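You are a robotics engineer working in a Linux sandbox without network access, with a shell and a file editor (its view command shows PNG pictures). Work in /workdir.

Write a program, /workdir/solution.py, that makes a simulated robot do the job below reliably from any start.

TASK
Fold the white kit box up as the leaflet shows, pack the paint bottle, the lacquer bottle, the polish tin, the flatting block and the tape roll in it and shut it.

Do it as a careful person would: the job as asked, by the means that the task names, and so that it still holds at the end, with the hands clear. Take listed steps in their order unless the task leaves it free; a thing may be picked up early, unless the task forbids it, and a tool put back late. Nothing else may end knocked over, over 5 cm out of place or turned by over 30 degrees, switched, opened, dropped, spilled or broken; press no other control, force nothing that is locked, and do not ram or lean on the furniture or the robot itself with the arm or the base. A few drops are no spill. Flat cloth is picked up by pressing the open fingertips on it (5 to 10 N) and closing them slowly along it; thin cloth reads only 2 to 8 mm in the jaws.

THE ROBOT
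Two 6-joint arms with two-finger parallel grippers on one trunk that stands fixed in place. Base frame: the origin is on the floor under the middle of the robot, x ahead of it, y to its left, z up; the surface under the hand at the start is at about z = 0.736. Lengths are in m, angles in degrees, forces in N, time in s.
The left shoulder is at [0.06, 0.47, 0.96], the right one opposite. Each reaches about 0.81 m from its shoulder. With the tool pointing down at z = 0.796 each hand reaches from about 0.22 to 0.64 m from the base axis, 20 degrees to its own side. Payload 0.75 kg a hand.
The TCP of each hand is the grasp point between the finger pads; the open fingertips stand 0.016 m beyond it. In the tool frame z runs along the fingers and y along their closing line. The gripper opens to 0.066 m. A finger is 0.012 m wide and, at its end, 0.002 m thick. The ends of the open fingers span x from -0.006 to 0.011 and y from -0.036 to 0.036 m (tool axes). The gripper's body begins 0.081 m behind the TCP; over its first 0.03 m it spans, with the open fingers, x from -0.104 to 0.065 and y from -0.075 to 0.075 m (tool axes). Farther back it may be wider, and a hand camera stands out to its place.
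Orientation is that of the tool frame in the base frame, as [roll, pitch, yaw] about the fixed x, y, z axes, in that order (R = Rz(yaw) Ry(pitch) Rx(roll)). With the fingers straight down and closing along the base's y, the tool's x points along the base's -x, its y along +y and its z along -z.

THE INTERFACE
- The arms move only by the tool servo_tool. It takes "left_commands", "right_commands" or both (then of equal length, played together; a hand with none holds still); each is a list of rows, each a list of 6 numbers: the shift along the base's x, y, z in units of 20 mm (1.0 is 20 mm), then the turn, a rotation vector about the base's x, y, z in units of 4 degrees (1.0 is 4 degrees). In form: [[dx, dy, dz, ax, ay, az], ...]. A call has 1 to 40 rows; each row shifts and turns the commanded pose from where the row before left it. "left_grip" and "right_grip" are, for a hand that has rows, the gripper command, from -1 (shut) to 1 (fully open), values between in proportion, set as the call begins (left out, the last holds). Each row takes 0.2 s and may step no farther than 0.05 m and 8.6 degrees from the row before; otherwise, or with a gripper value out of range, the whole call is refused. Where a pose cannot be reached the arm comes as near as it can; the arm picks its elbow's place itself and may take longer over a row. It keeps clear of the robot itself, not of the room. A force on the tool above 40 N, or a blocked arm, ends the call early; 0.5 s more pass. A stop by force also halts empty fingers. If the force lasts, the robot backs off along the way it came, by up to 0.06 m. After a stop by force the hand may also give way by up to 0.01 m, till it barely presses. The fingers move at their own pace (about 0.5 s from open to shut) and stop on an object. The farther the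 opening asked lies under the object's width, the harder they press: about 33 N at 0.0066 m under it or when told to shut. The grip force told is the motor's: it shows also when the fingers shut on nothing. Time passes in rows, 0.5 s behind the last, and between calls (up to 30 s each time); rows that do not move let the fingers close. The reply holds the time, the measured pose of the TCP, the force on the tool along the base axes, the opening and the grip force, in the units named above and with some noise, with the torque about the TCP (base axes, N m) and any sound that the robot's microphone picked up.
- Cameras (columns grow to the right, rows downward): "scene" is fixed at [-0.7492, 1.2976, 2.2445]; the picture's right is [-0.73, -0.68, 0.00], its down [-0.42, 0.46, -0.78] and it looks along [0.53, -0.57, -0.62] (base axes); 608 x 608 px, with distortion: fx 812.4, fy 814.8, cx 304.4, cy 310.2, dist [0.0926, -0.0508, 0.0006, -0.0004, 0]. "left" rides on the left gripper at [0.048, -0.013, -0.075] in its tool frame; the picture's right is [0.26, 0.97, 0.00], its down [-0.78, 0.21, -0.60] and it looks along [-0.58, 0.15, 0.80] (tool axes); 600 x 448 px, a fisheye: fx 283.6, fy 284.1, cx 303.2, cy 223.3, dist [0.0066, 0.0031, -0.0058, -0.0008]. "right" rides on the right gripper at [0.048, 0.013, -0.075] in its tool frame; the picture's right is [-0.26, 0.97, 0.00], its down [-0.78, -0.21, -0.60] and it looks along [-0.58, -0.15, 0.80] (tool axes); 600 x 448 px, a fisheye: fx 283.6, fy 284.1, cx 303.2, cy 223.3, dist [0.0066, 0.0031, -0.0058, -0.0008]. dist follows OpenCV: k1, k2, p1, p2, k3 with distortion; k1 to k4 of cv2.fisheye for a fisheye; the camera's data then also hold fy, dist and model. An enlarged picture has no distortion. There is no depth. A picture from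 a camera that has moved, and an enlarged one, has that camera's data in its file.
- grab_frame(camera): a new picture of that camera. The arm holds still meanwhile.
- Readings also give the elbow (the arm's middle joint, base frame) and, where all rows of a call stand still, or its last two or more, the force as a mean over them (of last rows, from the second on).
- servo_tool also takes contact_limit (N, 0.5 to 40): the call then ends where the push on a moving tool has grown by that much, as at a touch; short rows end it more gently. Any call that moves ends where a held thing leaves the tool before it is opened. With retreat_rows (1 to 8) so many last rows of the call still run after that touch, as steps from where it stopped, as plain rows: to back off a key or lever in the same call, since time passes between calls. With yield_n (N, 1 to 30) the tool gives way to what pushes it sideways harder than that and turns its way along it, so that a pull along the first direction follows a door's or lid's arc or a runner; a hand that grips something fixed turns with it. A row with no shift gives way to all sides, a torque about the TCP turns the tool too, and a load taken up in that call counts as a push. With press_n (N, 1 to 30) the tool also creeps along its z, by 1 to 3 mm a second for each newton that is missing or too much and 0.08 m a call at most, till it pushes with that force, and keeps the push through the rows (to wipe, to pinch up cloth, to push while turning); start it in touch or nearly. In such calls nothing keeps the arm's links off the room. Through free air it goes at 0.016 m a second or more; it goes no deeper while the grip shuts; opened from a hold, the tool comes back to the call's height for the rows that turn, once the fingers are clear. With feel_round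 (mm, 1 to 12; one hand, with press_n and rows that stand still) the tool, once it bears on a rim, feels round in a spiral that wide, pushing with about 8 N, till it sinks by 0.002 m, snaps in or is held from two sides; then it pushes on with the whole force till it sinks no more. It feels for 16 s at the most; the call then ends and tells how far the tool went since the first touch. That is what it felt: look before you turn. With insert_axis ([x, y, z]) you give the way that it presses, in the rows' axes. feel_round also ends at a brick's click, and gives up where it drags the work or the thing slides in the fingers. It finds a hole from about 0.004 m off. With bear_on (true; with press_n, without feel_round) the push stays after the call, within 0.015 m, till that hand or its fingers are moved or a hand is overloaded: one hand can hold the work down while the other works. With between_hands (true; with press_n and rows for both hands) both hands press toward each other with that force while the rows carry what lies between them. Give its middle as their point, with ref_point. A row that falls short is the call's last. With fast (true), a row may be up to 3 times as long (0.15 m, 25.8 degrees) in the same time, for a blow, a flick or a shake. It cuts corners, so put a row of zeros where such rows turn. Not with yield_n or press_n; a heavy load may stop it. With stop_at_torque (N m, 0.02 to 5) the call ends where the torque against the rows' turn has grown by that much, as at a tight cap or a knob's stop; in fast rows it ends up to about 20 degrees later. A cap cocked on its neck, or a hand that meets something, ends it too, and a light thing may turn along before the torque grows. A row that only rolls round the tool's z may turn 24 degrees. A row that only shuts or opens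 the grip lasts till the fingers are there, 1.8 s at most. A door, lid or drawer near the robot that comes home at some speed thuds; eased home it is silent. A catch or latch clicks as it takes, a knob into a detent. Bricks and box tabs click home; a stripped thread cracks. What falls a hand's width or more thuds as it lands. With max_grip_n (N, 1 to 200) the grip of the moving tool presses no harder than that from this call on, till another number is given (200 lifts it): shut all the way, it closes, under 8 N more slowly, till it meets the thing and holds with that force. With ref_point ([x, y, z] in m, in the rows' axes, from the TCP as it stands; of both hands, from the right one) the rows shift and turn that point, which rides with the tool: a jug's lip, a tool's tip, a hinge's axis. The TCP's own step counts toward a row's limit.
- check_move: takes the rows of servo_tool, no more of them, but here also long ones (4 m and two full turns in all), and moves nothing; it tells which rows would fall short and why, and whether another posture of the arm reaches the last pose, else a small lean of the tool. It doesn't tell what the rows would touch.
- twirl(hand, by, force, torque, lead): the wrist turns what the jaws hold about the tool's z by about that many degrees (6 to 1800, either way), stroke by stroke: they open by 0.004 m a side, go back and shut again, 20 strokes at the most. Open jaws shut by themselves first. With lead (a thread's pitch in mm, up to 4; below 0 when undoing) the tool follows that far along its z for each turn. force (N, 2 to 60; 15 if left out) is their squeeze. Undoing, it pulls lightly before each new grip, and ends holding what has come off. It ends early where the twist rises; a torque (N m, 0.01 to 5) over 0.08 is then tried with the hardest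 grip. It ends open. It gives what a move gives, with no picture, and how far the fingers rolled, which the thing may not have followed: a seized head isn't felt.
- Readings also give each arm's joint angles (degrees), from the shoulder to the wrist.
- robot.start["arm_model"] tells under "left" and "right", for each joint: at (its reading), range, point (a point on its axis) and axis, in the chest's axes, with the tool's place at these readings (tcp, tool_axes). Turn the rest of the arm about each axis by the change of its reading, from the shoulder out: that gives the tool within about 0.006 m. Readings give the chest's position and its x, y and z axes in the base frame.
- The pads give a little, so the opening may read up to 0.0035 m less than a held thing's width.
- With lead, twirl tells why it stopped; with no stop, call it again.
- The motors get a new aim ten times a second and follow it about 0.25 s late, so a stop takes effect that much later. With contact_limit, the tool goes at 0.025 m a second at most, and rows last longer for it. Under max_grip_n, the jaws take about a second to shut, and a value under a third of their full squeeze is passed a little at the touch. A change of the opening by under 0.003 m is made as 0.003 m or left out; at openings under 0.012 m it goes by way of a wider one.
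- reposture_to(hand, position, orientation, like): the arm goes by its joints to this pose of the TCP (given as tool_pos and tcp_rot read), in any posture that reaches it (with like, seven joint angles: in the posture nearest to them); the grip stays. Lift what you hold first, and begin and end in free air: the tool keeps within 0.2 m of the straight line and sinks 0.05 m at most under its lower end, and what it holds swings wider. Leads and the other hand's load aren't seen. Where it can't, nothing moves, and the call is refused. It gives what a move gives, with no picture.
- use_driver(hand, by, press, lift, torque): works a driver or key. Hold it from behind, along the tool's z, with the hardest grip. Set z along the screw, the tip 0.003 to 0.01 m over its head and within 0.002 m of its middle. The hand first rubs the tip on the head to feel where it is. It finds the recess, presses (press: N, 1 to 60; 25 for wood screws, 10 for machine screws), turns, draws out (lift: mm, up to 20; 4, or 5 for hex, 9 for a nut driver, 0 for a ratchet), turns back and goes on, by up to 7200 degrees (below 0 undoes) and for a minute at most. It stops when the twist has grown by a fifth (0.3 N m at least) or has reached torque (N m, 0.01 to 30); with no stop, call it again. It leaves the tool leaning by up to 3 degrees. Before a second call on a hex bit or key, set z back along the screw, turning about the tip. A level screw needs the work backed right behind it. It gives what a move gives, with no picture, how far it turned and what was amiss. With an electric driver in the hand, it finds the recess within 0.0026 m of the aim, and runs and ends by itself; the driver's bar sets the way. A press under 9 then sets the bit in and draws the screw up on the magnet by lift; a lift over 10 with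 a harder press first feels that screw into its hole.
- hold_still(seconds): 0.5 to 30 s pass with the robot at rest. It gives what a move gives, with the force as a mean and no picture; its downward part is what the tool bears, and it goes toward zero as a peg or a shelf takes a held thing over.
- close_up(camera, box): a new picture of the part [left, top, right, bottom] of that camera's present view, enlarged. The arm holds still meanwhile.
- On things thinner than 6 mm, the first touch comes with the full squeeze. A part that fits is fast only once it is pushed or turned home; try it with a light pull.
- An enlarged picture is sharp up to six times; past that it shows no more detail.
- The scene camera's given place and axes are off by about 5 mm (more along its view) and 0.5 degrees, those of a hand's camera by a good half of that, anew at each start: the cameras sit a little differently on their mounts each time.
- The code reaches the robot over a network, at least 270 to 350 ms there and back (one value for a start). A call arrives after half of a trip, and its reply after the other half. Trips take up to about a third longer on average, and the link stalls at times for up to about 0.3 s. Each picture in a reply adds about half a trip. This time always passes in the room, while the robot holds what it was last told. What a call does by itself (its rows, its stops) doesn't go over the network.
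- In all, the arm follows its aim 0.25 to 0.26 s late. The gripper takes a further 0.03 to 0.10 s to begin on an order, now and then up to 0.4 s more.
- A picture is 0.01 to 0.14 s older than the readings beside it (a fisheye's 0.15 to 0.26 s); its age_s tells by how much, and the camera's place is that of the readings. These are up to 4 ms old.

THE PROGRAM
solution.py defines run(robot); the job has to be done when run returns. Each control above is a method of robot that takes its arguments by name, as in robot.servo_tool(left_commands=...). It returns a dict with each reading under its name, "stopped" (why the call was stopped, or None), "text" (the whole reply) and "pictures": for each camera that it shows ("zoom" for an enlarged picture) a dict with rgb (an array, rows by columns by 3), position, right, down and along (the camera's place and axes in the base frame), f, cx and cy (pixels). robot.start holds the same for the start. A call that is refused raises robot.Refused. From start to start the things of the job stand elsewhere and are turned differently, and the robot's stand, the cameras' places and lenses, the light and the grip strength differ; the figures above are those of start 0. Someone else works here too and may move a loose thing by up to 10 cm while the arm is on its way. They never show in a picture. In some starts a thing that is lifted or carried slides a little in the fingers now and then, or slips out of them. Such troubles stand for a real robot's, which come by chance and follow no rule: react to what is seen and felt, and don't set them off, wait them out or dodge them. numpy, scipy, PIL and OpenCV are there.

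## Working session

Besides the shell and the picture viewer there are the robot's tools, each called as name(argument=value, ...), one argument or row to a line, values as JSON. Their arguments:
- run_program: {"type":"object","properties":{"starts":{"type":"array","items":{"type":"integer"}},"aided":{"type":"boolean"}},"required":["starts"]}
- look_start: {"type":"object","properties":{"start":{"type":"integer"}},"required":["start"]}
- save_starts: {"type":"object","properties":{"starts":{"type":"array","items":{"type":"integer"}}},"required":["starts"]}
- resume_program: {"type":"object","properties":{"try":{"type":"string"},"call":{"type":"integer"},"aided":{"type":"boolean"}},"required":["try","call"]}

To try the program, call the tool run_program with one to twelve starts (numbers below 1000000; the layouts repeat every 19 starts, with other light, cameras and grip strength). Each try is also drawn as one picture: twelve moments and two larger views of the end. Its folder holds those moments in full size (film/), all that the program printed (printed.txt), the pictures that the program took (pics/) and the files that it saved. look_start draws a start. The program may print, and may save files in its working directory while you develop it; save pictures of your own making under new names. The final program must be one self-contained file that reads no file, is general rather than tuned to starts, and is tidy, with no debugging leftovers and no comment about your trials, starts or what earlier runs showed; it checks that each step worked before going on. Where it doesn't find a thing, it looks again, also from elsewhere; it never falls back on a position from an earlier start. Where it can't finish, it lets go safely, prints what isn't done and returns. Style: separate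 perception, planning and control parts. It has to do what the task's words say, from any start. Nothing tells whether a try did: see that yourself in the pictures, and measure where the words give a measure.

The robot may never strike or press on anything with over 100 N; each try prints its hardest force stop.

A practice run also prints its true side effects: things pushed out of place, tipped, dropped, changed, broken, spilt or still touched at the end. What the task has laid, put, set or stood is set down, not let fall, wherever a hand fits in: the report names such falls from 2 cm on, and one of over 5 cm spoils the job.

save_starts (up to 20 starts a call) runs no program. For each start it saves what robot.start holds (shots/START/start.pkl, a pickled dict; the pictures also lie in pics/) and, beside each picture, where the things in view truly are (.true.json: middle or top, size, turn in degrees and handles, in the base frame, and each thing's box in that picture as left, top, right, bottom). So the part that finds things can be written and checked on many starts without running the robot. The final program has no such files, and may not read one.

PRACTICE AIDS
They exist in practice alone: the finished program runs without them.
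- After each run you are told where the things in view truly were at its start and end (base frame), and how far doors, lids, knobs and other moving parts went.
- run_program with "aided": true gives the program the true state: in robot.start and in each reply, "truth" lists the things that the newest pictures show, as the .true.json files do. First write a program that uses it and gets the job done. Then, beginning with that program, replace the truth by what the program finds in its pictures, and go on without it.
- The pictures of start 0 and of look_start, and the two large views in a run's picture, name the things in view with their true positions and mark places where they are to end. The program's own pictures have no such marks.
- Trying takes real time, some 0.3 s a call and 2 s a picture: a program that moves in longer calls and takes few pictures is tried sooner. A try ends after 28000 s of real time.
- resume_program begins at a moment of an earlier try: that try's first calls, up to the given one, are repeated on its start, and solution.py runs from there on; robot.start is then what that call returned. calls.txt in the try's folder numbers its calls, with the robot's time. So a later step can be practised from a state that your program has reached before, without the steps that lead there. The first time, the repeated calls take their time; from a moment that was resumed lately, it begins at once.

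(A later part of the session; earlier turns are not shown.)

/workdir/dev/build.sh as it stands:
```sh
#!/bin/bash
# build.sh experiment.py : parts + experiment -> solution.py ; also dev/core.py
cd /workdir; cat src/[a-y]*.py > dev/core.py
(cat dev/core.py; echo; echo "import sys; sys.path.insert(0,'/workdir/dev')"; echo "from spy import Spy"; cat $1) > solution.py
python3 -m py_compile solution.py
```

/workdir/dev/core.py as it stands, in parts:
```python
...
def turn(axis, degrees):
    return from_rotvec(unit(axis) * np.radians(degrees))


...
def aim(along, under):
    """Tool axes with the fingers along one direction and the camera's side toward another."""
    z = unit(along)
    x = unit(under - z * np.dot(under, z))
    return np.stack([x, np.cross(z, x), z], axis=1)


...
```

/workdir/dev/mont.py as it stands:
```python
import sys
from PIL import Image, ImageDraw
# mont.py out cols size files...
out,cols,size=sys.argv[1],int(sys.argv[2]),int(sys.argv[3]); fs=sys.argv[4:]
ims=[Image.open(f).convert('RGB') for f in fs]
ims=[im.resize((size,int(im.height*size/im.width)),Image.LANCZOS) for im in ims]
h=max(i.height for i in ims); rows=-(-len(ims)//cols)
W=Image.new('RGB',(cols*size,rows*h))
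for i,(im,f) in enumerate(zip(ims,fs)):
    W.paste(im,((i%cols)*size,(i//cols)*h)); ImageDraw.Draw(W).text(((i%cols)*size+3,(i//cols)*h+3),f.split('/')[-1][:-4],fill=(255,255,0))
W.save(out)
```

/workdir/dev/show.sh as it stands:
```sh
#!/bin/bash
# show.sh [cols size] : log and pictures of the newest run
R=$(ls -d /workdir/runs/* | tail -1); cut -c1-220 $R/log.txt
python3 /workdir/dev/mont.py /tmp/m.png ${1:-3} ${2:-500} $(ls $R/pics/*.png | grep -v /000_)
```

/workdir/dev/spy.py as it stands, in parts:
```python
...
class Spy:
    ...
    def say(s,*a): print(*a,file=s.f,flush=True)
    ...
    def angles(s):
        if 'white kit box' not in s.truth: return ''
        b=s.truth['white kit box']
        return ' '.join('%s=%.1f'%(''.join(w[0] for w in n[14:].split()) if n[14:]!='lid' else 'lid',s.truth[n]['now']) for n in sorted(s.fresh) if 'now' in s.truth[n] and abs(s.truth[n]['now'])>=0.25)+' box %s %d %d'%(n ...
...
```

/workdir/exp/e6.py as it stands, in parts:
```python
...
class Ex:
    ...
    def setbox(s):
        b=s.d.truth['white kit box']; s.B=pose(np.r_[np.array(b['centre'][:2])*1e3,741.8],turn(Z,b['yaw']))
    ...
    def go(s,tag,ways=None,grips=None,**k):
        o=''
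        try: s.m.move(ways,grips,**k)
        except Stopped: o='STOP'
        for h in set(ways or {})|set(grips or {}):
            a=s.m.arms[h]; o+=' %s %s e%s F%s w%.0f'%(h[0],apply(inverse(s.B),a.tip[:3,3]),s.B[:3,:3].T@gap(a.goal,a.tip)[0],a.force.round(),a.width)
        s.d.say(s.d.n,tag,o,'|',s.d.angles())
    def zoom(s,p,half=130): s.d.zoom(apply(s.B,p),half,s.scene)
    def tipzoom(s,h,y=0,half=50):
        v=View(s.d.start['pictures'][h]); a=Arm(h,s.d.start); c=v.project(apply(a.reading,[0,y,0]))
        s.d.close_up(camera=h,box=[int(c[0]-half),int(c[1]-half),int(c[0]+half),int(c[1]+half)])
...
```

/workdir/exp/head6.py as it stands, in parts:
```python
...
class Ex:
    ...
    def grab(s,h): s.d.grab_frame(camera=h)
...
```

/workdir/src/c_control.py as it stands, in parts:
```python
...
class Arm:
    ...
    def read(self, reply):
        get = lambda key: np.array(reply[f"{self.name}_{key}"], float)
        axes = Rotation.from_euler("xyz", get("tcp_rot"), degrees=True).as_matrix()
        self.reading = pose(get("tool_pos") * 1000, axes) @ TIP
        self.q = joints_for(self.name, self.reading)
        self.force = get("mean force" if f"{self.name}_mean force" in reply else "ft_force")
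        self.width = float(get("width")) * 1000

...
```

run_program(
  starts=[6],
  aided=true,
)

```text
start 6: the program ran to its end; ended at 15 s after 11 calls; force stops 0; side effects: kit box is still touched; picture: runs/019_start6/film.png
truly, at the start (base frame, m): white kit box middle [0.39, -0.05, 0.742], turned 0.0 degrees; paint bottle middle [0.35, -0.336, 0.751], turned -85.0 degrees; white kit box inside top [0.39, -0.049, 0.743], turned 0.0 degrees; lacquer bottle middle [0.384, -0.455, 0.751], turned -91.0 degrees; polish tin middle [0.49, -0.34, 0.75], turned 131.0 degrees; flatting block middle [0.283, 0.336, 0.75], turned -37.0 degrees; tape roll middle [0.444, 0.369, 0.749], turned 100.0 degrees; white kit box back wall middle [0.39, 0.062, 0.742], turned to -0.0 degrees (shut 90.0, open 0.0); white kit box left back ear middle [0.268, 0.062, 0.742], turned to 0.0 degrees (shut 90.0, open 0.0); white kit box lid middle [0.39, 0.169, 0.742], turned to 0.0 degrees (shut 90.0, open 0.0); white kit box left lid wing middle [0.279, 0.172, 0.742], turned to 0.0 degrees (shut 90.0, open 0.0); white kit box left side middle [0.268, -0.05, 0.742], turned to 0.0 degrees (shut 90.0, open 0.0); white kit box right back ear middle [0.512, 0.061, 0.742], turned to 0.0 degrees (shut 90.0, open 0.0); white kit box right lid wing middle [0.502, 0.172, 0.742], turned to 0.0 degrees (shut 90.0, open 0.0); white kit box left front ear middle [0.268, -0.163, 0.742], turned to -0.0 degrees (shut 90.0, open 0.0); white kit box right side middle [0.512, -0.05, 0.742], turned to 0.0 degrees (shut 90.0, open 0.0)
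truly, at the end (base frame, m): white kit box middle [0.387, -0.05, 0.742], turned 0.0 degrees; paint bottle middle [0.35, -0.336, 0.751], turned -85.0 degrees; white kit box inside top [0.387, -0.049, 0.743], turned 0.0 degrees; lacquer bottle middle [0.384, -0.455, 0.751], turned -91.0 degrees; polish tin middle [0.49, -0.34, 0.75], turned 131.0 degrees; flatting block middle [0.283, 0.336, 0.75], turned -37.0 degrees; tape roll middle [0.444, 0.369, 0.749], turned 100.0 degrees; white kit box right side middle [0.509, -0.051, 0.742], turned to 0.0 degrees (shut 90.0, open 0.0); white kit box back wall middle [0.388, 0.062, 0.742], turned to 0.0 degrees (shut 90.0, open 0.0); white kit box front wall middle [0.386, -0.163, 0.742], turned to 0.0 degrees (shut 90.0, open 0.0); white kit box right front ear middle [0.508, -0.164, 0.742], turned to 0.0 degrees (shut 90.0, open 0.0); white kit box right back ear middle [0.51, 0.061, 0.742], turned to 0.0 degrees (shut 90.0, open 0.0); white kit box wall top middle [0.386, -0.192, 0.742], turned to 0.0 degrees (shut 90.0, open 0.0); white kit box left side middle [0.265, -0.05, 0.742], turned to 0.0 degrees (shut 90.0, open 0.0); white kit box inner wall middle [0.386, -0.22, 0.742], turned to -0.0 degrees (shut 90.0, open 0.0); white kit box left back ear middle [0.266, 0.062, 0.742], turned to 0.0 degrees (shut 90.0, open 0.0)
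truly, parts that move: white kit box back wall turns from 90 (shut) to 0 (open) degrees: -0 at the start, -0 to -0 on the way, 0 at the end; white kit box left back ear turns from 90 (shut) to 0 (open) degrees: 0 at the start, 0 to 0 on the way, 0 at the end; white kit box lid turns from 90 (shut) to 0 (open) degrees: 0 at the start, 0 to 0 on the way, 0 at the end; white kit box left lid wing turns from 90 (shut) to 0 (open) degrees: 0 at the start, 0 to 0 on the way, 0 at the end; white kit box left side turns from 90 (shut) to 0 (open) degrees: 0 at the start, 0 to 0 on the way, 0 at the end; white kit box right back ear turns from 90 (shut) to 0 (open) degrees: 0 at the start, 0 to 0 on the way, 0 at the end; white kit box right lid wing turns from 90 (shut) to 0 (open) degrees: 0 at the start, 0 to 0 on the way, 0 at the end; white kit box left front ear turns from 90 (shut) to 0 (open) degrees: -0 at the start, -0 to -0 on the way, -0 at the end
```

```bash
cd /workdir && dev/show.sh 5 320
```

```text
2 up  l [28.2 -5.6 58.7] e[-1.8 -0.6 -1.3] F[-11.  12.   4.] w0 r [158.6   0.5 102.6] e[-1.3  0.2 -0.3] F[-21. -12.  -1.] w0 |  box [390, -50, 742] 0 0
3 d  l [30.3 -5.   7.9] e[ 0.3 -0.  -0.1] F[-9. 12.  6.] w0 r [159.7  -0.3  14. ] e[-0.2 -0.5  1.1] F[-8. -5.  4.] w0 |  box [390, -50, 742] 0 0
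4 press  l [30.4 -5.2  3.2] e[ 0.4 -0.2  0.2] F[ 11. -12.  18.] w0 r [158.2  -0.4   1.6] e[ 0.3 -0.7  0.2] F[-5. -5. 12.] w0 |  box [390, -50, 742] 0 0
5 in  r [149.1   0.2   1.9] e[ 0.3 -0.1  0.5] F[31. 13. -3.] w0 |  box [390, -50, 742] 0 0
7 flick  r [114.7  14.3   9.7] e[-27.8  14.  -17.2] F[19. 13. -9.] w0 |  box [387, -50, 742] 0 0
8 flick  r [90.9  3.6 20.8] e[-24.9   3.4 -28.5] F[18. 12. -6.] w0 |  box [387, -50, 742] 0 0
10 off  r [120.4  -0.   68.8] e[-1.5 -0.3 -4.1] F[-0.  2. -7.] w0 |  box [387, -50, 742] 0 0
```

```bash
cd /workdir && cat exp/head6.py - > exp/e6.py <<'EOF'
def main(e):
    W=e.W; L,R='left','right'; A=e.m.arms
    e.zoom([60,-20,0],150)
    RL=aim([0.3,-0.6,-1],Y)
    e.go('up',{L:[W([30,-5,60],RL),W([30,-5,8],RL)]},{L:0})
    A[L].loaded=True
    e.go('press',{L:[W([30,-5,3],RL),(W([30,-5,3],RL),-Z*16)]},speed=40)
    for w,roll in ((0,-3),(60,12)):
        RR=turn(Y,roll)@aim([0,0.6,-1],-Y); s=np.sign(RR[0,1])
        P=lambda u,z,v=-5: W([u,v,z],RR,(6,s*(w/2 if w else -2),0))
        A[R].loaded=False
        e.go('up',{R:[P(158,80),P(158,10)]},{R:w})
        A[R].loaded=True
        e.go('press',{R:[P(156,-1.5),(P(156,-1.5),-Z*3)]},speed=40)
        e.setbox()
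        e.go('in',{R:(P(147,-1.5),-Z*6-X*8)},speed=30); e.tipzoom(R,s*w/2,40)
        def arc(a,fr=10):
            r=np.array([np.cos(np.radians(a)),0,np.sin(np.radians(a))]); t=np.cross(r,Y)
            return P(96.5+51*r[0],51*r[2]-1.5), -r*fr+t*min(5,0.2*a)
        for a in (3,7,12,18,25,40):
            e.go('a%d'%a,{R:arc(a)},speed=150,rest=0); e.tipzoom(R,s*w/2,40)
            if a>4 and e.d.truth['white kit box right side']['now']<1.5: break
        e.go('off',{R:P(120,70)})
EOF
dev/build.sh exp/e6.py; python3 dev/dry.py 6
```

```text
(no output)
```

run_program(
  starts=[6],
  aided=true,
)

```text
start 6: the program ran to its end; ended at 41 s after 35 calls; force stops 0; side effects: kit box is still touched; picture: runs/020_start6/film.png
truly, at the start (base frame, m): white kit box middle [0.39, -0.05, 0.742], turned 0.0 degrees; paint bottle middle [0.35, -0.336, 0.751], turned -85.0 degrees; white kit box inside top [0.39, -0.049, 0.743], turned 0.0 degrees; lacquer bottle middle [0.384, -0.455, 0.751], turned -91.0 degrees; polish tin middle [0.49, -0.34, 0.75], turned 131.0 degrees; flatting block middle [0.283, 0.336, 0.75], turned -37.0 degrees; tape roll middle [0.444, 0.369, 0.749], turned 100.0 degrees; white kit box back wall middle [0.39, 0.062, 0.742], turned to -0.0 degrees (shut 90.0, open 0.0); white kit box left back ear middle [0.268, 0.062, 0.742], turned to 0.0 degrees (shut 90.0, open 0.0); white kit box lid middle [0.39, 0.169, 0.742], turned to 0.0 degrees (shut 90.0, open 0.0); white kit box left lid wing middle [0.279, 0.172, 0.742], turned to 0.0 degrees (shut 90.0, open 0.0); white kit box left side middle [0.268, -0.05, 0.742], turned to 0.0 degrees (shut 90.0, open 0.0); white kit box right back ear middle [0.512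, 0.061, 0.742], turned to 0.0 degrees (shut 90.0, open 0.0); white kit box right lid wing middle [0.502, 0.172, 0.742], turned to 0.0 degrees (shut 90.0, open 0.0); white kit box left front ear middle [0.268, -0.163, 0.742], turned to -0.0 degrees (shut 90.0, open 0.0); white kit box right side middle [0.512, -0.05, 0.742], turned to 0.0 degrees (shut 90.0, open 0.0)
truly, at the end (base frame, m): white kit box middle [0.388, -0.05, 0.742], turned 0.0 degrees; paint bottle middle [0.35, -0.336, 0.751], turned -85.0 degrees; white kit box inside top [0.388, -0.048, 0.743], turned 0.0 degrees; lacquer bottle middle [0.384, -0.455, 0.751], turned -91.0 degrees; polish tin middle [0.49, -0.34, 0.75], turned 131.0 degrees; flatting block middle [0.283, 0.336, 0.75], turned -37.0 degrees; tape roll middle [0.444, 0.369, 0.749], turned 100.0 degrees; white kit box right side middle [0.509, -0.05, 0.748], turned to 14.0 degrees (shut 90.0, open 0.0); white kit box back wall middle [0.388, 0.063, 0.742], turned to 0.0 degrees (shut 90.0, open 0.0); white kit box front wall middle [0.387, -0.162, 0.742], turned to 0.0 degrees (shut 90.0, open 0.0); white kit box right front ear middle [0.509, -0.162, 0.748], turned to 0.0 degrees (shut 90.0, open 0.0); white kit box right back ear middle [0.509, 0.062, 0.748], turned to 0.0 degrees (shut 90.0, open 0.0); white kit box wall top middle [0.387, -0.191, 0.742], turned to -0.0 degrees (shut 90.0, open 0.0); white kit box left side middle [0.265, -0.05, 0.742], turned to 0.0 degrees (shut 90.0, open 0.0); white kit box inner wall middle [0.387, -0.219, 0.742], turned to -0.0 degrees (shut 90.0, open 0.0); white kit box left back ear middle [0.266, 0.062, 0.742], turned to 0.0 degrees (shut 90.0, open 0.0)
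truly, parts that move: white kit box back wall turns from 90 (shut) to 0 (open) degrees: -0 at the start, -0 to -0 on the way, 0 at the end; white kit box left back ear turns from 90 (shut) to 0 (open) degrees: 0 at the start, 0 to 0 on the way, 0 at the end; white kit box lid turns from 90 (shut) to 0 (open) degrees: 0 at the start, 0 to 0 on the way, 0 at the end; white kit box left lid wing turns from 90 (shut) to 0 (open) degrees: 0 at the start, 0 to 0 on the way, 0 at the end; white kit box left side turns from 90 (shut) to 0 (open) degrees: 0 at the start, 0 to 0 on the way, 0 at the end; white kit box right back ear turns from 90 (shut) to 0 (open) degrees: 0 at the start, 0 to 0 on the way, 0 at the end; white kit box right lid wing turns from 90 (shut) to 0 (open) degrees: 0 at the start, 0 to 0 on the way, 0 at the end; white kit box left front ear turns from 90 (shut) to 0 (open) degrees: -0 at the start, -0 to -0 on the way, -0 at the end
```

```bash
cd /workdir && dev/show.sh 6 260
```

```text
2 up  l [29.9 -5.8  8.4] e[-0.1 -0.8  0.4] F[-10.  11.   6.] w0 |  box [390, -50, 742] 0 0
3 press  l [29.9 -5.3  3.3] e[-0.1 -0.3  0.3] F[ 12. -15.  16.] w0 |  box [390, -50, 742] 0 0
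4 up  r [159.2   0.2  12.5] e[-0.6  0.1 -0.7] F[-12.  -8.   4.] w0 |  box [390, -50, 742] 0 0
5 press  r [157.7  -1.1   2.1] e[-0.2 -1.2  0.4] F[11.  6. 10.] w0 |  box [390, -50, 742] 0 0
6 in  r [149.3  -1.6   2.2] e[ 0.5 -1.8  0.5] F[28. 10. -1.] w0 |  box [390, -50, 742] 0 0
8 a3  r [149.1  -1.6   2.7] e[-0.2 -1.7 -1.6] F[14. -0. -6.] w0 | rs=0.5 box [390, -50, 742] 0 0
10 a7  r [148.5  -1.4   3.6] e[-0.5 -1.5 -4.3] F[23.  6. -8.] w0 | rs=1.5 box [389, -50, 742] 0 0
12 a12  r [147.5  -1.6   9.3] e[-0.8 -1.7 -3. ] F[29. 10. -7.] w0 | rs=8.0 box [389, -50, 742] 0 0
14 a18  r [146.7  -1.7  13.9] e[-0.1 -1.8 -3.6] F[29.  9. -9.] w0 | rs=13.2 box [389, -50, 742] 0 0
16 a25  r [121.7  12.9  13.4] e[-22.8  12.7  -9.8] F[16. 12. -7.] w0 |  box [388, -50, 742] 0 0
18 off  r [121.4  -0.6  70.4] e[-0.4 -0.7 -2.8] F[18. 12. -4.] w0 |  box [388, -50, 742] 0 0
19 up  r [128.5  -0.8  20.6] e[-0.8 -1.   1.4] F[-18. -10.   5.] w60 |  box [388, -50, 742] 0 0
20 press  r [128.2  -0.4   8. ] e[ 0.9 -0.6  0.3] F[14.  6.  9.] w59 |  box [388, -50, 742] 0 0
21 in  r [117.7  -0.1   8.3] e[-0.6 -0.2  0.5] F[29. 10. -0.] w61 |  box [388, -50, 742] 0 0
23 a3  r [117.5   0.1  12.8] e[-1.3 -0.   2.3] F[-1. -9. -5.] w61 | rs=4.4 box [388, -50, 742] 0 0
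25 a7  r [117.    0.   13.1] e[-1.4 -0.1 -0.9] F[30.  9. -7.] w61 | rs=4.9 box [388, -50, 742] 0 0
27 a12  r [116.6   0.1  15.5] e[-1.1 -0.1 -2.9] F[30. 12. -8.] w61 | rs=7.8 box [388, -50, 742] 0 0
29 a18  r [116.    0.   20.2] e[-0.3 -0.1 -3.3] F[30. 11. -9.] w61 | rs=13.0 box [388, -50, 742] 0 0
31 a25  r [114.1   0.   27.1] e[ 0.1 -0.1 -2.2] F[31. 10. -7.] w61 | rs=21.3 box [388, -50, 742] 0 0
33 a40  r [107.4  -0.1  39. ] e[ 0.5 -0.3 -1.5] F[29. 10. -4.] w61 | rs=36.6 box [388, -50, 742] 0 0
35 off  r [92.6  2.  78.9] e[ 1.3  1.8 -0.4] F[20. 13. -5.] w60 | rs=14.0 box [388, -50, 742] 0 0
```

View /tmp/m.png

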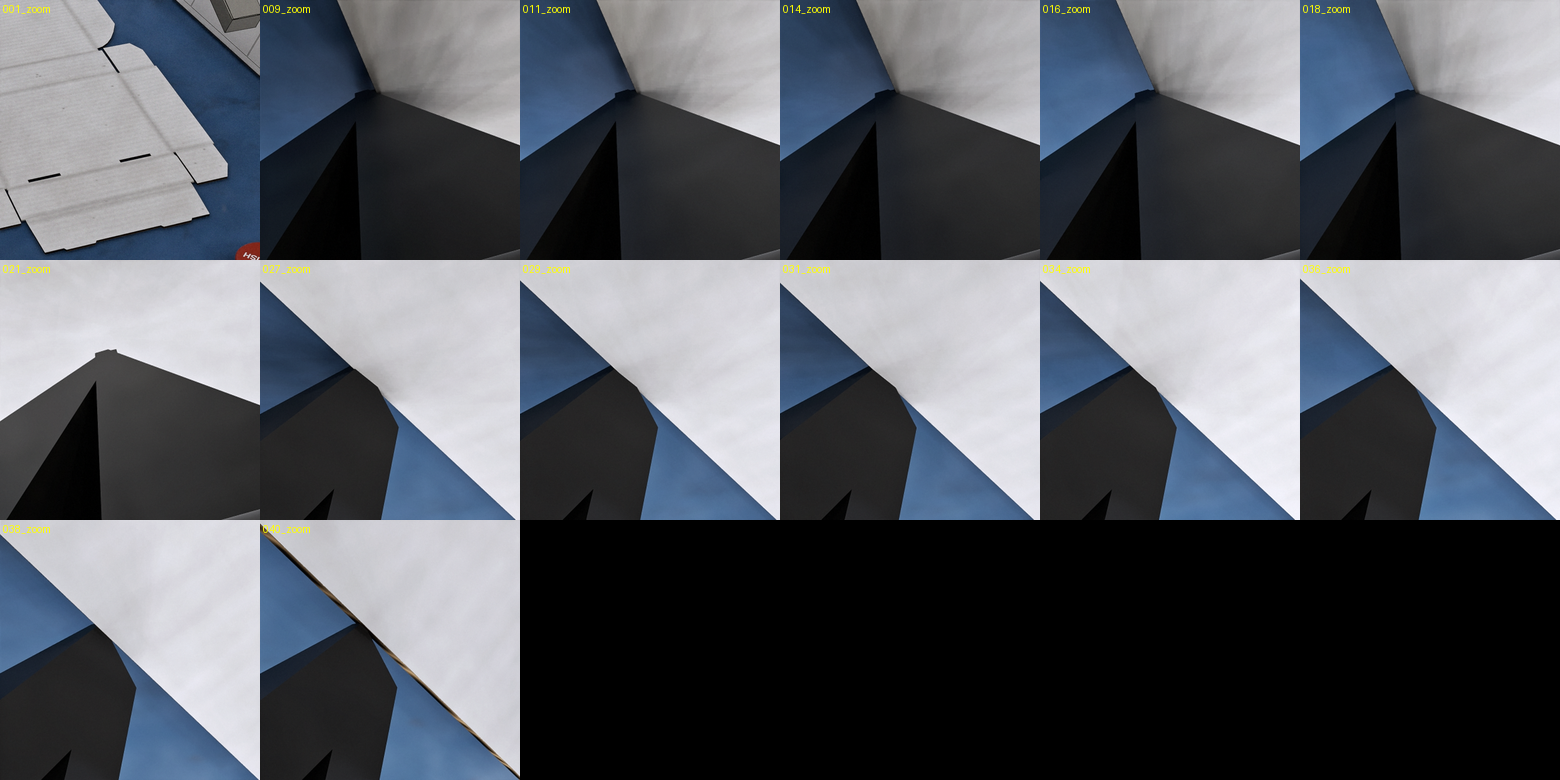

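```bash
cd /workdir
cat exp/head6.py - > exp/e7.py <<'EOF'
def main(e):
    W=e.W; L,R='left','right'; A=e.m.arms
    e.zoom([60,-20,0],150)
    RL=aim([0.3,-0.6,-1],Y)
    H=lambda z: W([-20,-5,z],RL)
    e.go('up',{L:[H(60),H(8)]},{L:0})
    A[L].loaded=True
    e.go('press',{L:[H(3),(H(3),-Z*16)]},speed=40)
    w,roll=50,12
    RR=turn(Y,roll)@aim([0,0.6,-1],-Y); s=np.sign(RR[0,1])
    P=lambda u,z,v=-5: W([u,v,z],RR,(6,s*w/2,0))
    e.go('up',{R:[P(158,80),P(158,10)]},{R:w})
    A[R].loaded=True
    e.go('press',{R:[P(156,-1.5),(P(156,-1.5),-Z*3)]},speed=40)
    e.setbox()
    e.go('in',{R:(P(147,-1.5),-Z*6-X*8)},speed=30)
    def arc(a,fr=10):
        r=np.array([np.cos(np.radians(a)),0,np.sin(np.radians(a))]); t=np.cross(r,Y)
        return P(96.5+51*r[0],51*r[2]-1.5), -r*fr+t*min(4,0.2*a)
    e.go('arc',{R:[arc(10),arc(25),arc(40,8),arc(55,6)]},speed=80)
    e.go('relax',{R:P(140,20)},speed=60)
    e.go('relax',{R:P(155,12)},speed=60)
    e.d.hold_still(seconds=10); e.d.say(e.d.angles())
    for u in (108,135,98,125,88,115,80,110): e.go('fold',{R:P(u,30)},speed=60)
    for i in range(3): e.d.hold_still(seconds=15); e.d.say(e.d.angles())
    e.go('fold',{R:P(80,30)},speed=60)
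    e.d.hold_still(seconds=20); e.d.say(e.d.angles())
    for u in (110,80,110,72,110,64,110): e.go('fold',{R:P(u,30)},speed=60)
    e.grab(L); e.grab(R); e.zoom([60,-20,0],150)
    for i in range(3): e.d.hold_still(seconds=30); e.d.say(e.d.angles())
EOF
dev/build.sh exp/e7.py; python3 dev/dry.py 6
```

```text
!! right [ 31.  68.  36.  37.  72. -65.] 466 [524. -50. 760.]
!! right [ 31.  68.  36.  37.  72. -65.] 466 [522. -50. 749.]
!! right [ 31.  69.  37.  37.  70. -66.] 464 [522. -50. 749.]
!! right [ 31.  68.  38.  37.  70. -66.] 462 [513. -50. 749.]
```

run_program(
  starts=[6],
  aided=true,
)

```text
start 6: the program ran to its end; ended at 221 s after 36 calls; force stops 0; side effects: kit box is still touched; picture: runs/021_start6/film.png
truly, at the start (base frame, m): white kit box middle [0.39, -0.05, 0.742], turned 0.0 degrees; paint bottle middle [0.35, -0.336, 0.751], turned -85.0 degrees; white kit box inside top [0.39, -0.049, 0.743], turned 0.0 degrees; lacquer bottle middle [0.384, -0.455, 0.751], turned -91.0 degrees; polish tin middle [0.49, -0.34, 0.75], turned 131.0 degrees; flatting block middle [0.283, 0.336, 0.75], turned -37.0 degrees; tape roll middle [0.444, 0.369, 0.749], turned 100.0 degrees; white kit box back wall middle [0.39, 0.062, 0.742], turned to -0.0 degrees (shut 90.0, open 0.0); white kit box left back ear middle [0.268, 0.062, 0.742], turned to 0.0 degrees (shut 90.0, open 0.0); white kit box lid middle [0.39, 0.169, 0.742], turned to 0.0 degrees (shut 90.0, open 0.0); white kit box left lid wing middle [0.279, 0.172, 0.742], turned to 0.0 degrees (shut 90.0, open 0.0); white kit box left side middle [0.268, -0.05, 0.742], turned to 0.0 degrees (shut 90.0, open 0.0); white kit box right back ear middle [0.512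, 0.061, 0.742], turned to 0.0 degrees (shut 90.0, open 0.0); white kit box right lid wing middle [0.502, 0.172, 0.742], turned to 0.0 degrees (shut 90.0, open 0.0); white kit box left front ear middle [0.268, -0.163, 0.742], turned to -0.0 degrees (shut 90.0, open 0.0); white kit box right side middle [0.512, -0.05, 0.742], turned to 0.0 degrees (shut 90.0, open 0.0)
truly, at the end (base frame, m): white kit box middle [0.385, -0.05, 0.742], turned -1.0 degrees; paint bottle middle [0.35, -0.336, 0.751], turned -85.0 degrees; white kit box inside top [0.385, -0.048, 0.743], turned -1.0 degrees; lacquer bottle middle [0.384, -0.455, 0.751], turned -91.0 degrees; polish tin middle [0.49, -0.34, 0.75], turned 131.0 degrees; flatting block middle [0.283, 0.336, 0.75], turned -37.0 degrees; tape roll middle [0.444, 0.369, 0.749], turned 100.0 degrees; white kit box right side middle [0.508, -0.051, 0.742], turned to 0.0 degrees (shut 90.0, open 0.0); white kit box left side middle [0.263, -0.048, 0.742], turned to 0.0 degrees (shut 90.0, open 0.0); white kit box back wall middle [0.387, 0.063, 0.742], turned to 0.0 degrees (shut 90.0, open 0.0); white kit box front wall middle [0.384, -0.162, 0.742], turned to 0.0 degrees (shut 90.0, open 0.0); white kit box right front ear middle [0.506, -0.163, 0.742], turned to -0.0 degrees (shut 90.0, open 0.0); white kit box right back ear middle [0.509, 0.061, 0.742], turned to 0.0 degrees (shut 90.0, open 0.0); white kit box wall top middle [0.384, -0.191, 0.742], turned to -0.0 degrees (shut 90.0, open 0.0); white kit box left front ear middle [0.262, -0.161, 0.742], turned to 0.0 degrees (shut 90.0, open 0.0); white kit box inner wall middle [0.384, -0.219, 0.742], turned to -0.0 degrees (shut 90.0, open 0.0)
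truly, parts that move: white kit box back wall turns from 90 (shut) to 0 (open) degrees: -0 at the start, -0 to -0 on the way, 0 at the end; white kit box left back ear turns from 90 (shut) to 0 (open) degrees: 0 at the start, 0 to 0 on the way, 0 at the end; white kit box lid turns from 90 (shut) to 0 (open) degrees: 0 at the start, 0 to 0 on the way, 0 at the end; white kit box left lid wing turns from 90 (shut) to 0 (open) degrees: 0 at the start, 0 to 0 on the way, 0 at the end; white kit box left side turns from 90 (shut) to 0 (open) degrees: 0 at the start, 0 to 0 on the way, 0 at the end; white kit box right back ear turns from 90 (shut) to 0 (open) degrees: 0 at the start, 0 to 0 on the way, 0 at the end; white kit box right lid wing turns from 90 (shut) to 0 (open) degrees: 0 at the start, 0 to 0 on the way, 0 at the end; white kit box left front ear turns from 90 (shut) to 0 (open) degrees: -0 at the start, -0 to -0 on the way, 0 at the end
```

```bash
cd /workdir && dev/show.sh 4 400
```

```text
2 up  l [-20.2  -5.3   8. ] e[-0.2 -0.3 -0. ] F[-8. 10.  6.] w0 |  box [390, -50, 742] 0 0
3 press  l [-20.   -4.7   3.6] e[0.  0.3 0.6] F[ 3. -6. 17.] w0 |  box [390, -50, 742] 0 0
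4 up  r [133.7   0.2  18.7] e[-0.5  0.1  0.4] F[-13.  -8.   4.] w50 |  box [390, -50, 742] 0 0
5 press  r [132.2  -1.1   7.6] e[-0.  -1.2  0.9] F[7. 4. 7.] w50 |  box [390, -50, 742] 0 0
6 in  r [123.   -1.4   7.5] e[-0.2 -1.6  0.8] F[15.  2.  1.] w51 |  box [390, -50, 742] 0 0
7 arc  r [86.6  5.8 37.5] e[-15.3   5.6 -11. ] F[20. 13. -6.] w50 |  box [385, -50, 742] -1 0
8 relax  r [115.7   1.7  29.1] e[-0.5  1.6  0.9] F[-21. -12.   3.] w50 |  box [385, -50, 742] -1 0
9 relax  r [131.4   0.9  20.7] e[0.2 0.7 0.5] F[-23. -14.   3.] w50 |  box [385, -50, 742] -1 0
 box [385, -50, 742] -1 0
11 fold  r [83.8  0.2 35.2] e[-0.4  0.1 -3. ] F[19. 12. -6.] w50 |  box [385, -50, 742] -1 0
12 fold  r [110.3   0.2  39.2] e[-0.9  0.   1. ] F[-20. -12.   3.] w50 |  box [385, -50, 742] -1 0
13 fold  r [74.  -1.7 36.2] e[-0.1 -1.9 -2. ] F[18. 12. -5.] w50 |  box [385, -50, 742] -1 0
14 fold  r [101.6   0.2  38.2] e[ 0.4  0.1 -0. ] F[-19. -11.   3.] w50 |  box [385, -50, 742] -1 0
15 fold  r [63.1 -0.4 35.8] e[-1.1 -0.5 -2.4] F[17. 12. -6.] w50 |  box [385, -50, 742] -1 0
16 fold  r [90.3  2.1 38.5] e[-0.9  2.   0.3] F[-18. -11.   3.] w50 |  box [385, -50, 742] -1 0
17 fold  r [56.5 -0.7 37.1] e[ 0.3 -0.9 -1.1] F[16. 10. -6.] w50 |  box [385, -50, 742] -1 0
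18 fold  r [86.1  0.5 39.4] e[-0.1  0.3  1.2] F[-18. -11.   3.] w50 |  box [385, -50, 742] -1 0
 box [385, -50, 742] -1 0
 box [385, -50, 742] -1 0
 box [385, -50, 742] -1 0
22 fold  r [56.1 -0.4 37.9] e[-0.1 -0.6 -0.3] F[18. 11. -7.] w50 |  box [385, -50, 742] -1 0
 box [385, -50, 742] -1 0
24 fold  r [85.   0.5 40.1] e[-1.2  0.4  1.9] F[-16. -11.   3.] w50 |  box [385, -50, 742] -1 0
25 fold  r [56.3 -1.4 36.7] e[ 0.1 -1.5 -1.6] F[17. 12. -6.] w50 |  box [385, -50, 742] -1 0
26 fold  r [85.5  0.7 39. ] e[-0.7  0.6  0.8] F[-18. -10.   4.] w50 |  box [385, -50, 742] -1 0
27 fold  r [49.  -1.1 37. ] e[ 0.8 -1.3 -1.2] F[16. 11. -6.] w50 |  box [385, -50, 742] -1 0
28 fold  r [85.7 -0.3 39.7] e[-0.5 -0.4  1.5] F[-18. -10.   3.] w50 |  box [385, -50, 742] -1 0
29 fold  r [40.3 -3.3 37.1] e[ 0.1 -3.5 -1.1] F[16. 10. -6.] w50 |  box [385, -50, 742] -1 0
30 fold  r [85.9  0.3 39.9] e[-0.3  0.2  1.7] F[-17. -10.   3.] w50 |  box [385, -50, 742] -1 0
 box [385, -50, 742] -1 0
 box [385, -50, 742] -1 0
 box [385, -50, 742] -1 0
```

View /tmp/m.png

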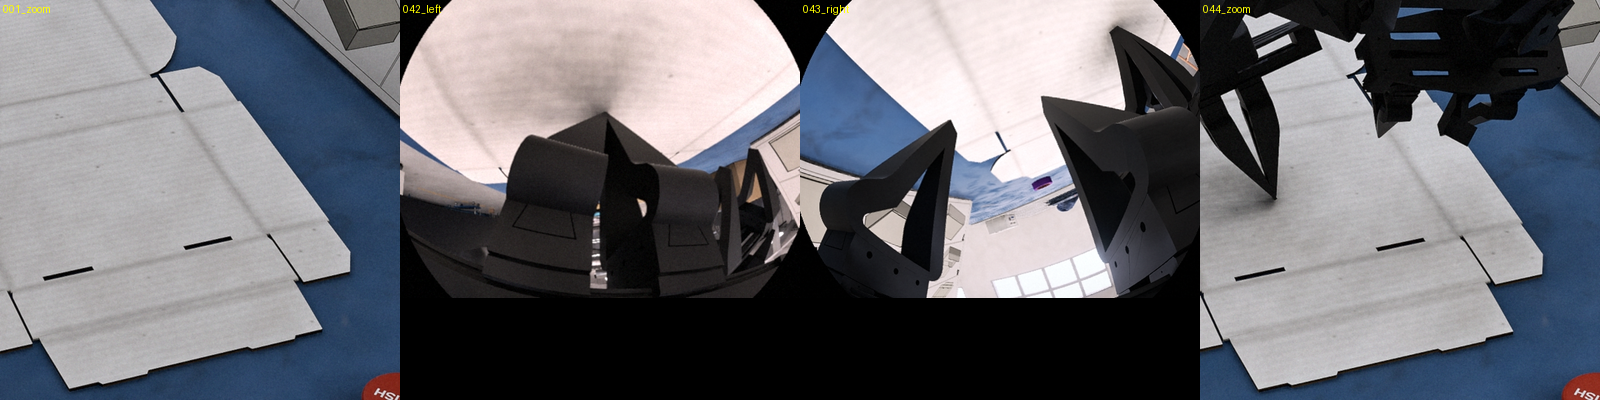

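```bash
cd /workdir && python3 - <<'EOF'
s=open('exp/e7.py').read()
s=s.replace("w,roll=50,12","w,roll=50,8").replace("aim([0,0.6,-1],-Y)","aim([0,0.7,-1],-Y)")
s=s.replace("e.go('in',{R:(P(147,-1.5),-Z*6-X*8)},speed=30)","e.go('in',{R:[(P(147,-1.5),-Z*4-X*8),(P(147,-1.5),-Z*3-X*11)]},speed=30)")
s=s.replace("arc(55,6)]},speed=80)","arc(55,6)]},speed=30)\n    if e.d.truth['white kit box right side']['now']<5: return")
open('exp/e7.py','w').write(s)
EOF
dev/build.sh exp/e7.py; python3 dev/dry.py 6
```

```text
(no output)
```

run_program(
  starts=[6],
  aided=true,
)

```text
start 6: the program ran to its end; ended at 222 s after 36 calls; force stops 0; side effects: kit box is still touched; kit box right side is still touched; picture: runs/022_start6/film.png
truly, at the start (base frame, m): white kit box middle [0.39, -0.05, 0.742], turned 0.0 degrees; paint bottle middle [0.35, -0.336, 0.751], turned -85.0 degrees; white kit box inside top [0.39, -0.049, 0.743], turned 0.0 degrees; lacquer bottle middle [0.384, -0.455, 0.751], turned -91.0 degrees; polish tin middle [0.49, -0.34, 0.75], turned 131.0 degrees; flatting block middle [0.283, 0.336, 0.75], turned -37.0 degrees; tape roll middle [0.444, 0.369, 0.749], turned 100.0 degrees; white kit box back wall middle [0.39, 0.062, 0.742], turned to -0.0 degrees (shut 90.0, open 0.0); white kit box left back ear middle [0.268, 0.062, 0.742], turned to 0.0 degrees (shut 90.0, open 0.0); white kit box lid middle [0.39, 0.169, 0.742], turned to 0.0 degrees (shut 90.0, open 0.0); white kit box left lid wing middle [0.279, 0.172, 0.742], turned to 0.0 degrees (shut 90.0, open 0.0); white kit box left side middle [0.268, -0.05, 0.742], turned to 0.0 degrees (shut 90.0, open 0.0); white kit box right back ear middle [0.512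, 0.061, 0.742], turned to 0.0 degrees (shut 90.0, open 0.0); white kit box right lid wing middle [0.502, 0.172, 0.742], turned to 0.0 degrees (shut 90.0, open 0.0); white kit box left front ear middle [0.268, -0.163, 0.742], turned to -0.0 degrees (shut 90.0, open 0.0); white kit box right side middle [0.512, -0.05, 0.742], turned to 0.0 degrees (shut 90.0, open 0.0)
truly, at the end (base frame, m): white kit box middle [0.388, -0.05, 0.742], turned 0.0 degrees; paint bottle middle [0.35, -0.336, 0.751], turned -85.0 degrees; white kit box inside top [0.388, -0.048, 0.743], turned 0.0 degrees; lacquer bottle middle [0.384, -0.455, 0.751], turned -91.0 degrees; polish tin middle [0.49, -0.34, 0.75], turned 131.0 degrees; flatting block middle [0.283, 0.336, 0.75], turned -37.0 degrees; tape roll middle [0.444, 0.369, 0.749], turned 100.0 degrees; white kit box right side middle [0.493, -0.05, 0.766], turned to 70.6 degrees (shut 90.0, open 0.0); white kit box left side middle [0.265, -0.049, 0.742], turned to 0.0 degrees (shut 90.0, open 0.0); white kit box right front ear middle [0.492, -0.163, 0.766], turned to 0.0 degrees (shut 90.0, open 0.0); white kit box back wall middle [0.388, 0.062, 0.742], turned to 0.0 degrees (shut 90.0, open 0.0); white kit box front wall middle [0.387, -0.162, 0.742], turned to 0.0 degrees (shut 90.0, open 0.0); white kit box right back ear middle [0.493, 0.061, 0.766], turned to 0.0 degrees (shut 90.0, open 0.0); white kit box wall top middle [0.387, -0.191, 0.742], turned to -0.0 degrees (shut 90.0, open 0.0); white kit box left front ear middle [0.265, -0.162, 0.742], turned to 0.0 degrees (shut 90.0, open 0.0); white kit box inner wall middle [0.387, -0.219, 0.742], turned to -0.0 degrees (shut 90.0, open 0.0)
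truly, parts that move: white kit box back wall turns from 90 (shut) to 0 (open) degrees: -0 at the start, -0 to -0 on the way, 0 at the end; white kit box left back ear turns from 90 (shut) to 0 (open) degrees: 0 at the start, 0 to 0 on the way, 0 at the end; white kit box lid turns from 90 (shut) to 0 (open) degrees: 0 at the start, 0 to 0 on the way, 0 at the end; white kit box left lid wing turns from 90 (shut) to 0 (open) degrees: 0 at the start, 0 to 0 on the way, 0 at the end; white kit box left side turns from 90 (shut) to 0 (open) degrees: 0 at the start, 0 to 0 on the way, 0 at the end; white kit box right back ear turns from 90 (shut) to 0 (open) degrees: 0 at the start, 0 to 0 on the way, 0 at the end; white kit box right lid wing turns from 90 (shut) to 0 (open) degrees: 0 at the start, 0 to 0 on the way, 0 at the end; white kit box left front ear turns from 90 (shut) to 0 (open) degrees: -0 at the start, -0 to -0 on the way, 0 at the end
```

```bash
cd /workdir && dev/show.sh 4 400
```

```text
2 up  l [-20.4  -5.2   7.6] e[-0.4 -0.2 -0.4] F[-8. 10.  6.] w0 |  box [390, -50, 742] 0 0
3 press  l [-19.5  -5.    3.6] e[0.5 0.  0.6] F[  7. -10.  17.] w0 |  box [390, -50, 742] 0 0
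4 up  r [132.5  -0.5  16.8] e[-1.2 -0.4 -0.1] F[-19. -10.   5.] w50 |  box [390, -50, 742] 0 0
5 press  r [131.7  -0.4   5.8] e[-0.1 -0.3  0.4] F[-6. -4. 10.] w50 |  box [390, -50, 742] 0 0
6 in  r [121.1  -1.2   6. ] e[-1.7 -1.1  0.6] F[23.  6. -4.] w52 |  box [390, -50, 742] 0 0
7 arc  r [87.1  5.9 35.3] e[-14.3   6.  -11.8] F[18. 11. -8.] w50 | rs=14.2 box [388, -50, 742] 0 0
8 relax  r [115.6   1.1  27.8] e[-0.2  1.2  0.9] F[-18. -10.   5.] w50 | rs=14.2 box [388, -50, 742] 0 0
9 relax  r [130.4   0.3  19. ] e[-0.3  0.3  0.1] F[-21. -11.   4.] w50 | rs=14.2 box [388, -50, 742] 0 0
rs=14.2 box [388, -50, 742] 0 0
11 fold  r [96.6 -2.4 47. ] e[12.9 -2.3 10.1] F[23. 11. -2.] w51 | rs=58.9 box [388, -50, 742] 0 0
12 fold  r [110.9  -1.7  36.7] e[ 0.2 -1.7 -0.2] F[-17. -11.   3.] w50 | rs=38.4 box [388, -50, 742] 0 0
13 fold  r [85.5 -4.5 46.1] e[11.8 -4.4  9.2] F[20.  8. -3.] w51 | rs=72.4 box [388, -50, 742] 0 0
14 fold  r [103.3  -1.2  35.4] e[ 2.6 -1.1 -1.4] F[-16. -10.   2.] w50 | rs=49.2 box [388, -50, 742] 0 0
15 fold  r [72.8 -2.5 43.3] e[ 9.1 -2.4  6.4] F[20. 10. -3.] w51 | rs=86.8 box [388, -50, 742] 0 0
16 fold  r [91.4 -0.  35.5] e[ 0.6  0.1 -1.3] F[-16. -10.   3.] w50 | rs=63.4 box [388, -50, 742] 0 0
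17 fold  r [63.2 -3.5 37.5] e[ 7.5 -3.5  0.6] F[20. 10. -8.] w51 | rs=104.0 box [388, -50, 742] 0 0
18 fold  r [87.1 -0.5 36.9] e[ 1.4 -0.4  0. ] F[-15. -10.   3.] w50 | rs=68.8 box [388, -50, 742] 0 0
rs=68.6 box [388, -50, 742] 0 0
rs=68.5 box [388, -50, 742] 0 0
rs=68.5 box [388, -50, 742] 0 0
22 fold  r [63.5 -3.6 36.1] e[ 7.7 -3.5 -0.8] F[21. 11. -9.] w51 | rs=104.1 box [388, -50, 742] 0 0
rs=104.5 box [388, -50, 742] 0 0
24 fold  r [85.8 -0.3 37.9] e[ 0.1 -0.2  1. ] F[-16. -10.   4.] w50 | rs=70.5 box [388, -50, 742] 0 0
25 fold  r [62.1 -4.5 37. ] e[ 6.3 -4.4  0.2] F[20. 10. -8.] w51 | rs=106.3 box [388, -50, 742] 0 0
26 fold  r [85.8  0.6 36.9] e[0.1 0.7 0. ] F[-15.  -9.   4.] w50 | rs=70.2 box [388, -50, 742] 0 0
27 fold  r [56.2 -4.2 37.6] e[ 8.5 -4.2  0.7] F[19.  9. -8.] w51 | rs=115.6 box [388, -50, 742] 0 0
28 fold  r [85.7  0.2 37.4] e[-0.   0.2  0.5] F[-16.  -9.   3.] w50 | rs=70.4 box [388, -50, 742] 0 0
29 fold  r [47.5 -5.8 39.5] e[ 7.8 -5.7  2.6] F[18.  8. -6.] w51 | rs=126.2 box [388, -50, 742] 0 0
30 fold  r [85.6  0.5 37.8] e[-0.1  0.5  0.9] F[-16.  -9.   3.] w50 | rs=70.8 box [388, -50, 742] 0 0
rs=70.7 box [388, -50, 742] 0 0
rs=70.6 box [388, -50, 742] 0 0
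rs=70.6 box [388, -50, 742] 0 0
```

View /tmp/m.png

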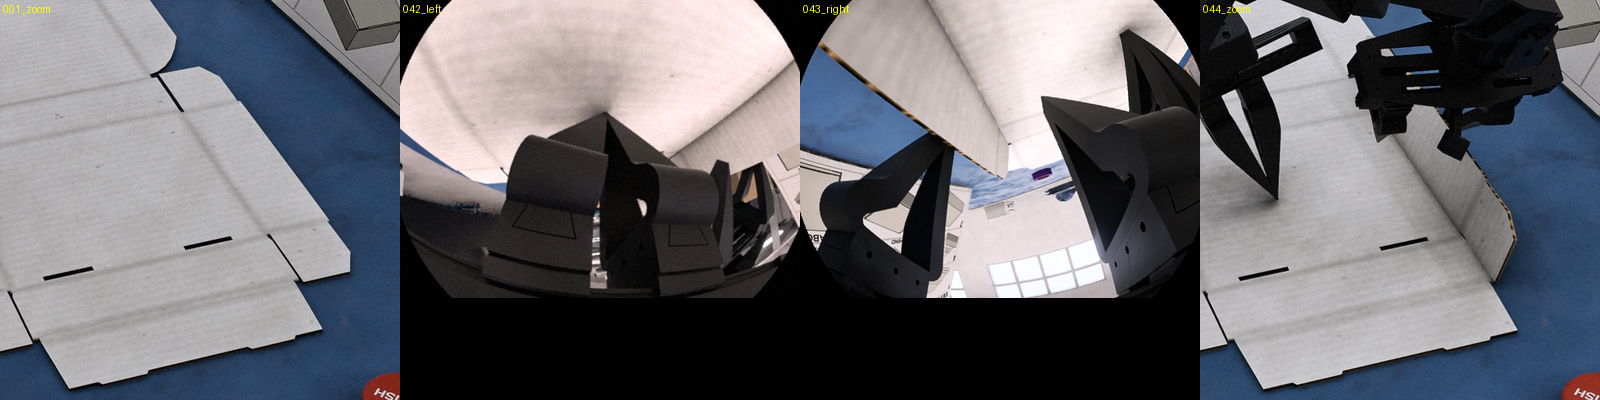

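```bash
cd /workdir && python3 - <<'EOF'
s=open('exp/e7.py').read()
i=s.index("    e.d.hold_still(seconds=10)")
s=s[:i]+"""    for u in (108,88,80,64,64):
        e.go('fold',{R:[P(135,14),P(u,30)]},speed=60)
        e.go('free',{R:[P(130,20),P(155,10)]},speed=60)
    e.d.hold_still(seconds=20); e.d.say(e.d.angles())
    e.go('fold',{R:[P(135,14),P(80,30),P(64,25),P(62,14)]},speed=60)
    e.go('free',{R:[P(80,30),P(130,20),P(155,10)]},speed=60)
    e.go('fold',{R:[P(135,14),P(80,30),P(64,25),P(62,6)]},speed=60)
    e.d.hold_still(seconds=30); e.d.say(e.d.angles())
    e.go('free',{R:[P(80,30),P(130,20),P(155,10)]},speed=60)
    for i in range(2): e.d.hold_still(seconds=30); e.d.say(e.d.angles())
"""
open('exp/e7.py','w').write(s)
EOF
dev/build.sh exp/e7.py; python3 dev/dry.py 6
```

```text
(no output)
```

run_program(
  starts=[6],
  aided=true,
)

```text
start 6: the program ran to its end; ended at 18 s after 7 calls; force stops 0; side effects: kit box is still touched; picture: runs/023_start6/film.png
truly, at the start (base frame, m): white kit box middle [0.39, -0.05, 0.742], turned 0.0 degrees; paint bottle middle [0.35, -0.336, 0.751], turned -85.0 degrees; white kit box inside top [0.39, -0.049, 0.743], turned 0.0 degrees; lacquer bottle middle [0.384, -0.455, 0.751], turned -91.0 degrees; polish tin middle [0.49, -0.34, 0.75], turned 131.0 degrees; flatting block middle [0.283, 0.336, 0.75], turned -37.0 degrees; tape roll middle [0.444, 0.369, 0.749], turned 100.0 degrees; white kit box back wall middle [0.39, 0.062, 0.742], turned to -0.0 degrees (shut 90.0, open 0.0); white kit box left back ear middle [0.268, 0.062, 0.742], turned to 0.0 degrees (shut 90.0, open 0.0); white kit box lid middle [0.39, 0.169, 0.742], turned to 0.0 degrees (shut 90.0, open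 0.0); white kit box left lid wing middle [0.279, 0.172, 0.742], turned to 0.0 degrees (shut 90.0, open 0.0); white kit box left side middle [0.268, -0.05, 0.742], turned to 0.0 degrees (shut 90.0, open 0.0); white kit box right back ear middle [0.512, 0.061, 0.742], turned to 0.0 degrees (shut 90.0, open 0.0); white kit box right lid wing middle [0.502, 0.172, 0.742], turned to 0.0 degrees (shut 90.0, open 0.0); white kit box left front ear middle [0.268, -0.163, 0.742], turned to -0.0 degrees (shut 90.0, open 0.0); white kit box right side middle [0.512, -0.05, 0.742], turned to 0.0 degrees (shut 90.0, open 0.0)
truly, at the end (base frame, m): white kit box middle [0.387, -0.05, 0.742], turned 0.0 degrees; paint bottle middle [0.35, -0.336, 0.751], turned -85.0 degrees; white kit box inside top [0.387, -0.048, 0.743], turned 0.0 degrees; lacquer bottle middle [0.384, -0.455, 0.751], turned -91.0 degrees; polish tin middle [0.49, -0.34, 0.75], turned 131.0 degrees; flatting block middle [0.283, 0.336, 0.75], turned -37.0 degrees; tape roll middle [0.444, 0.369, 0.749], turned 100.0 degrees; white kit box right side middle [0.509, -0.051, 0.742], turned to 0.1 degrees (shut 90.0, open 0.0); white kit box left side middle [0.264, -0.049, 0.742], turned to 0.0 degrees (shut 90.0, open 0.0); white kit box back wall middle [0.387, 0.062, 0.742], turned to 0.0 degrees (shut 90.0, open 0.0); white kit box front wall middle [0.386, -0.162, 0.742], turned to 0.1 degrees (shut 90.0, open 0.0); white kit box right back ear middle [0.509, 0.061, 0.742], turned to 0.0 degrees (shut 90.0, open 0.0); white kit box right front ear middle [0.508, -0.163, 0.742], turned to 0.0 degrees (shut 90.0, open 0.0); white kit box wall top middle [0.386, -0.191, 0.742], turned to -0.0 degrees (shut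 90.0, open 0.0); white kit box left back ear middle [0.265, 0.063, 0.742], turned to 0.0 degrees (shut 90.0, open 0.0); white kit box left front ear middle [0.264, -0.161, 0.742], turned to 0.0 degrees (shut 90.0, open 0.0)
truly, parts that move: white kit box back wall turns from 90 (shut) to 0 (open) degrees: -0 at the start, -0 to -0 on the way, 0 at the end; white kit box left back ear turns from 90 (shut) to 0 (open) degrees: 0 at the start, 0 to 0 on the way, 0 at the end; white kit box lid turns from 90 (shut) to 0 (open) degrees: 0 at the start, 0 to 0 on the way, 0 at the end; white kit box left lid wing turns from 90 (shut) to 0 (open) degrees: 0 at the start, 0 to 0 on the way, 0 at the end; white kit box left side turns from 90 (shut) to 0 (open) degrees: 0 at the start, 0 to 0 on the way, 0 at the end; white kit box right back ear turns from 90 (shut) to 0 (open) degrees: 0 at the start, 0 to 0 on the way, 0 at the end; white kit box right lid wing turns from 90 (shut) to 0 (open) degrees: 0 at the start, 0 to 0 on the way, 0 at the end; white kit box left front ear turns from 90 (shut) to 0 (open) degrees: -0 at the start, -0 to -0 on the way, 0 at the end
```

```bash
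cd /workdir && dev/show.sh 4 400 | tail -n +6
```

```text
7 arc  r [85.8  5.4 35.4] e[-15.7   5.5 -11.7] F[19. 12. -7.] w50 |  box [387, -50, 742] 0 0
```

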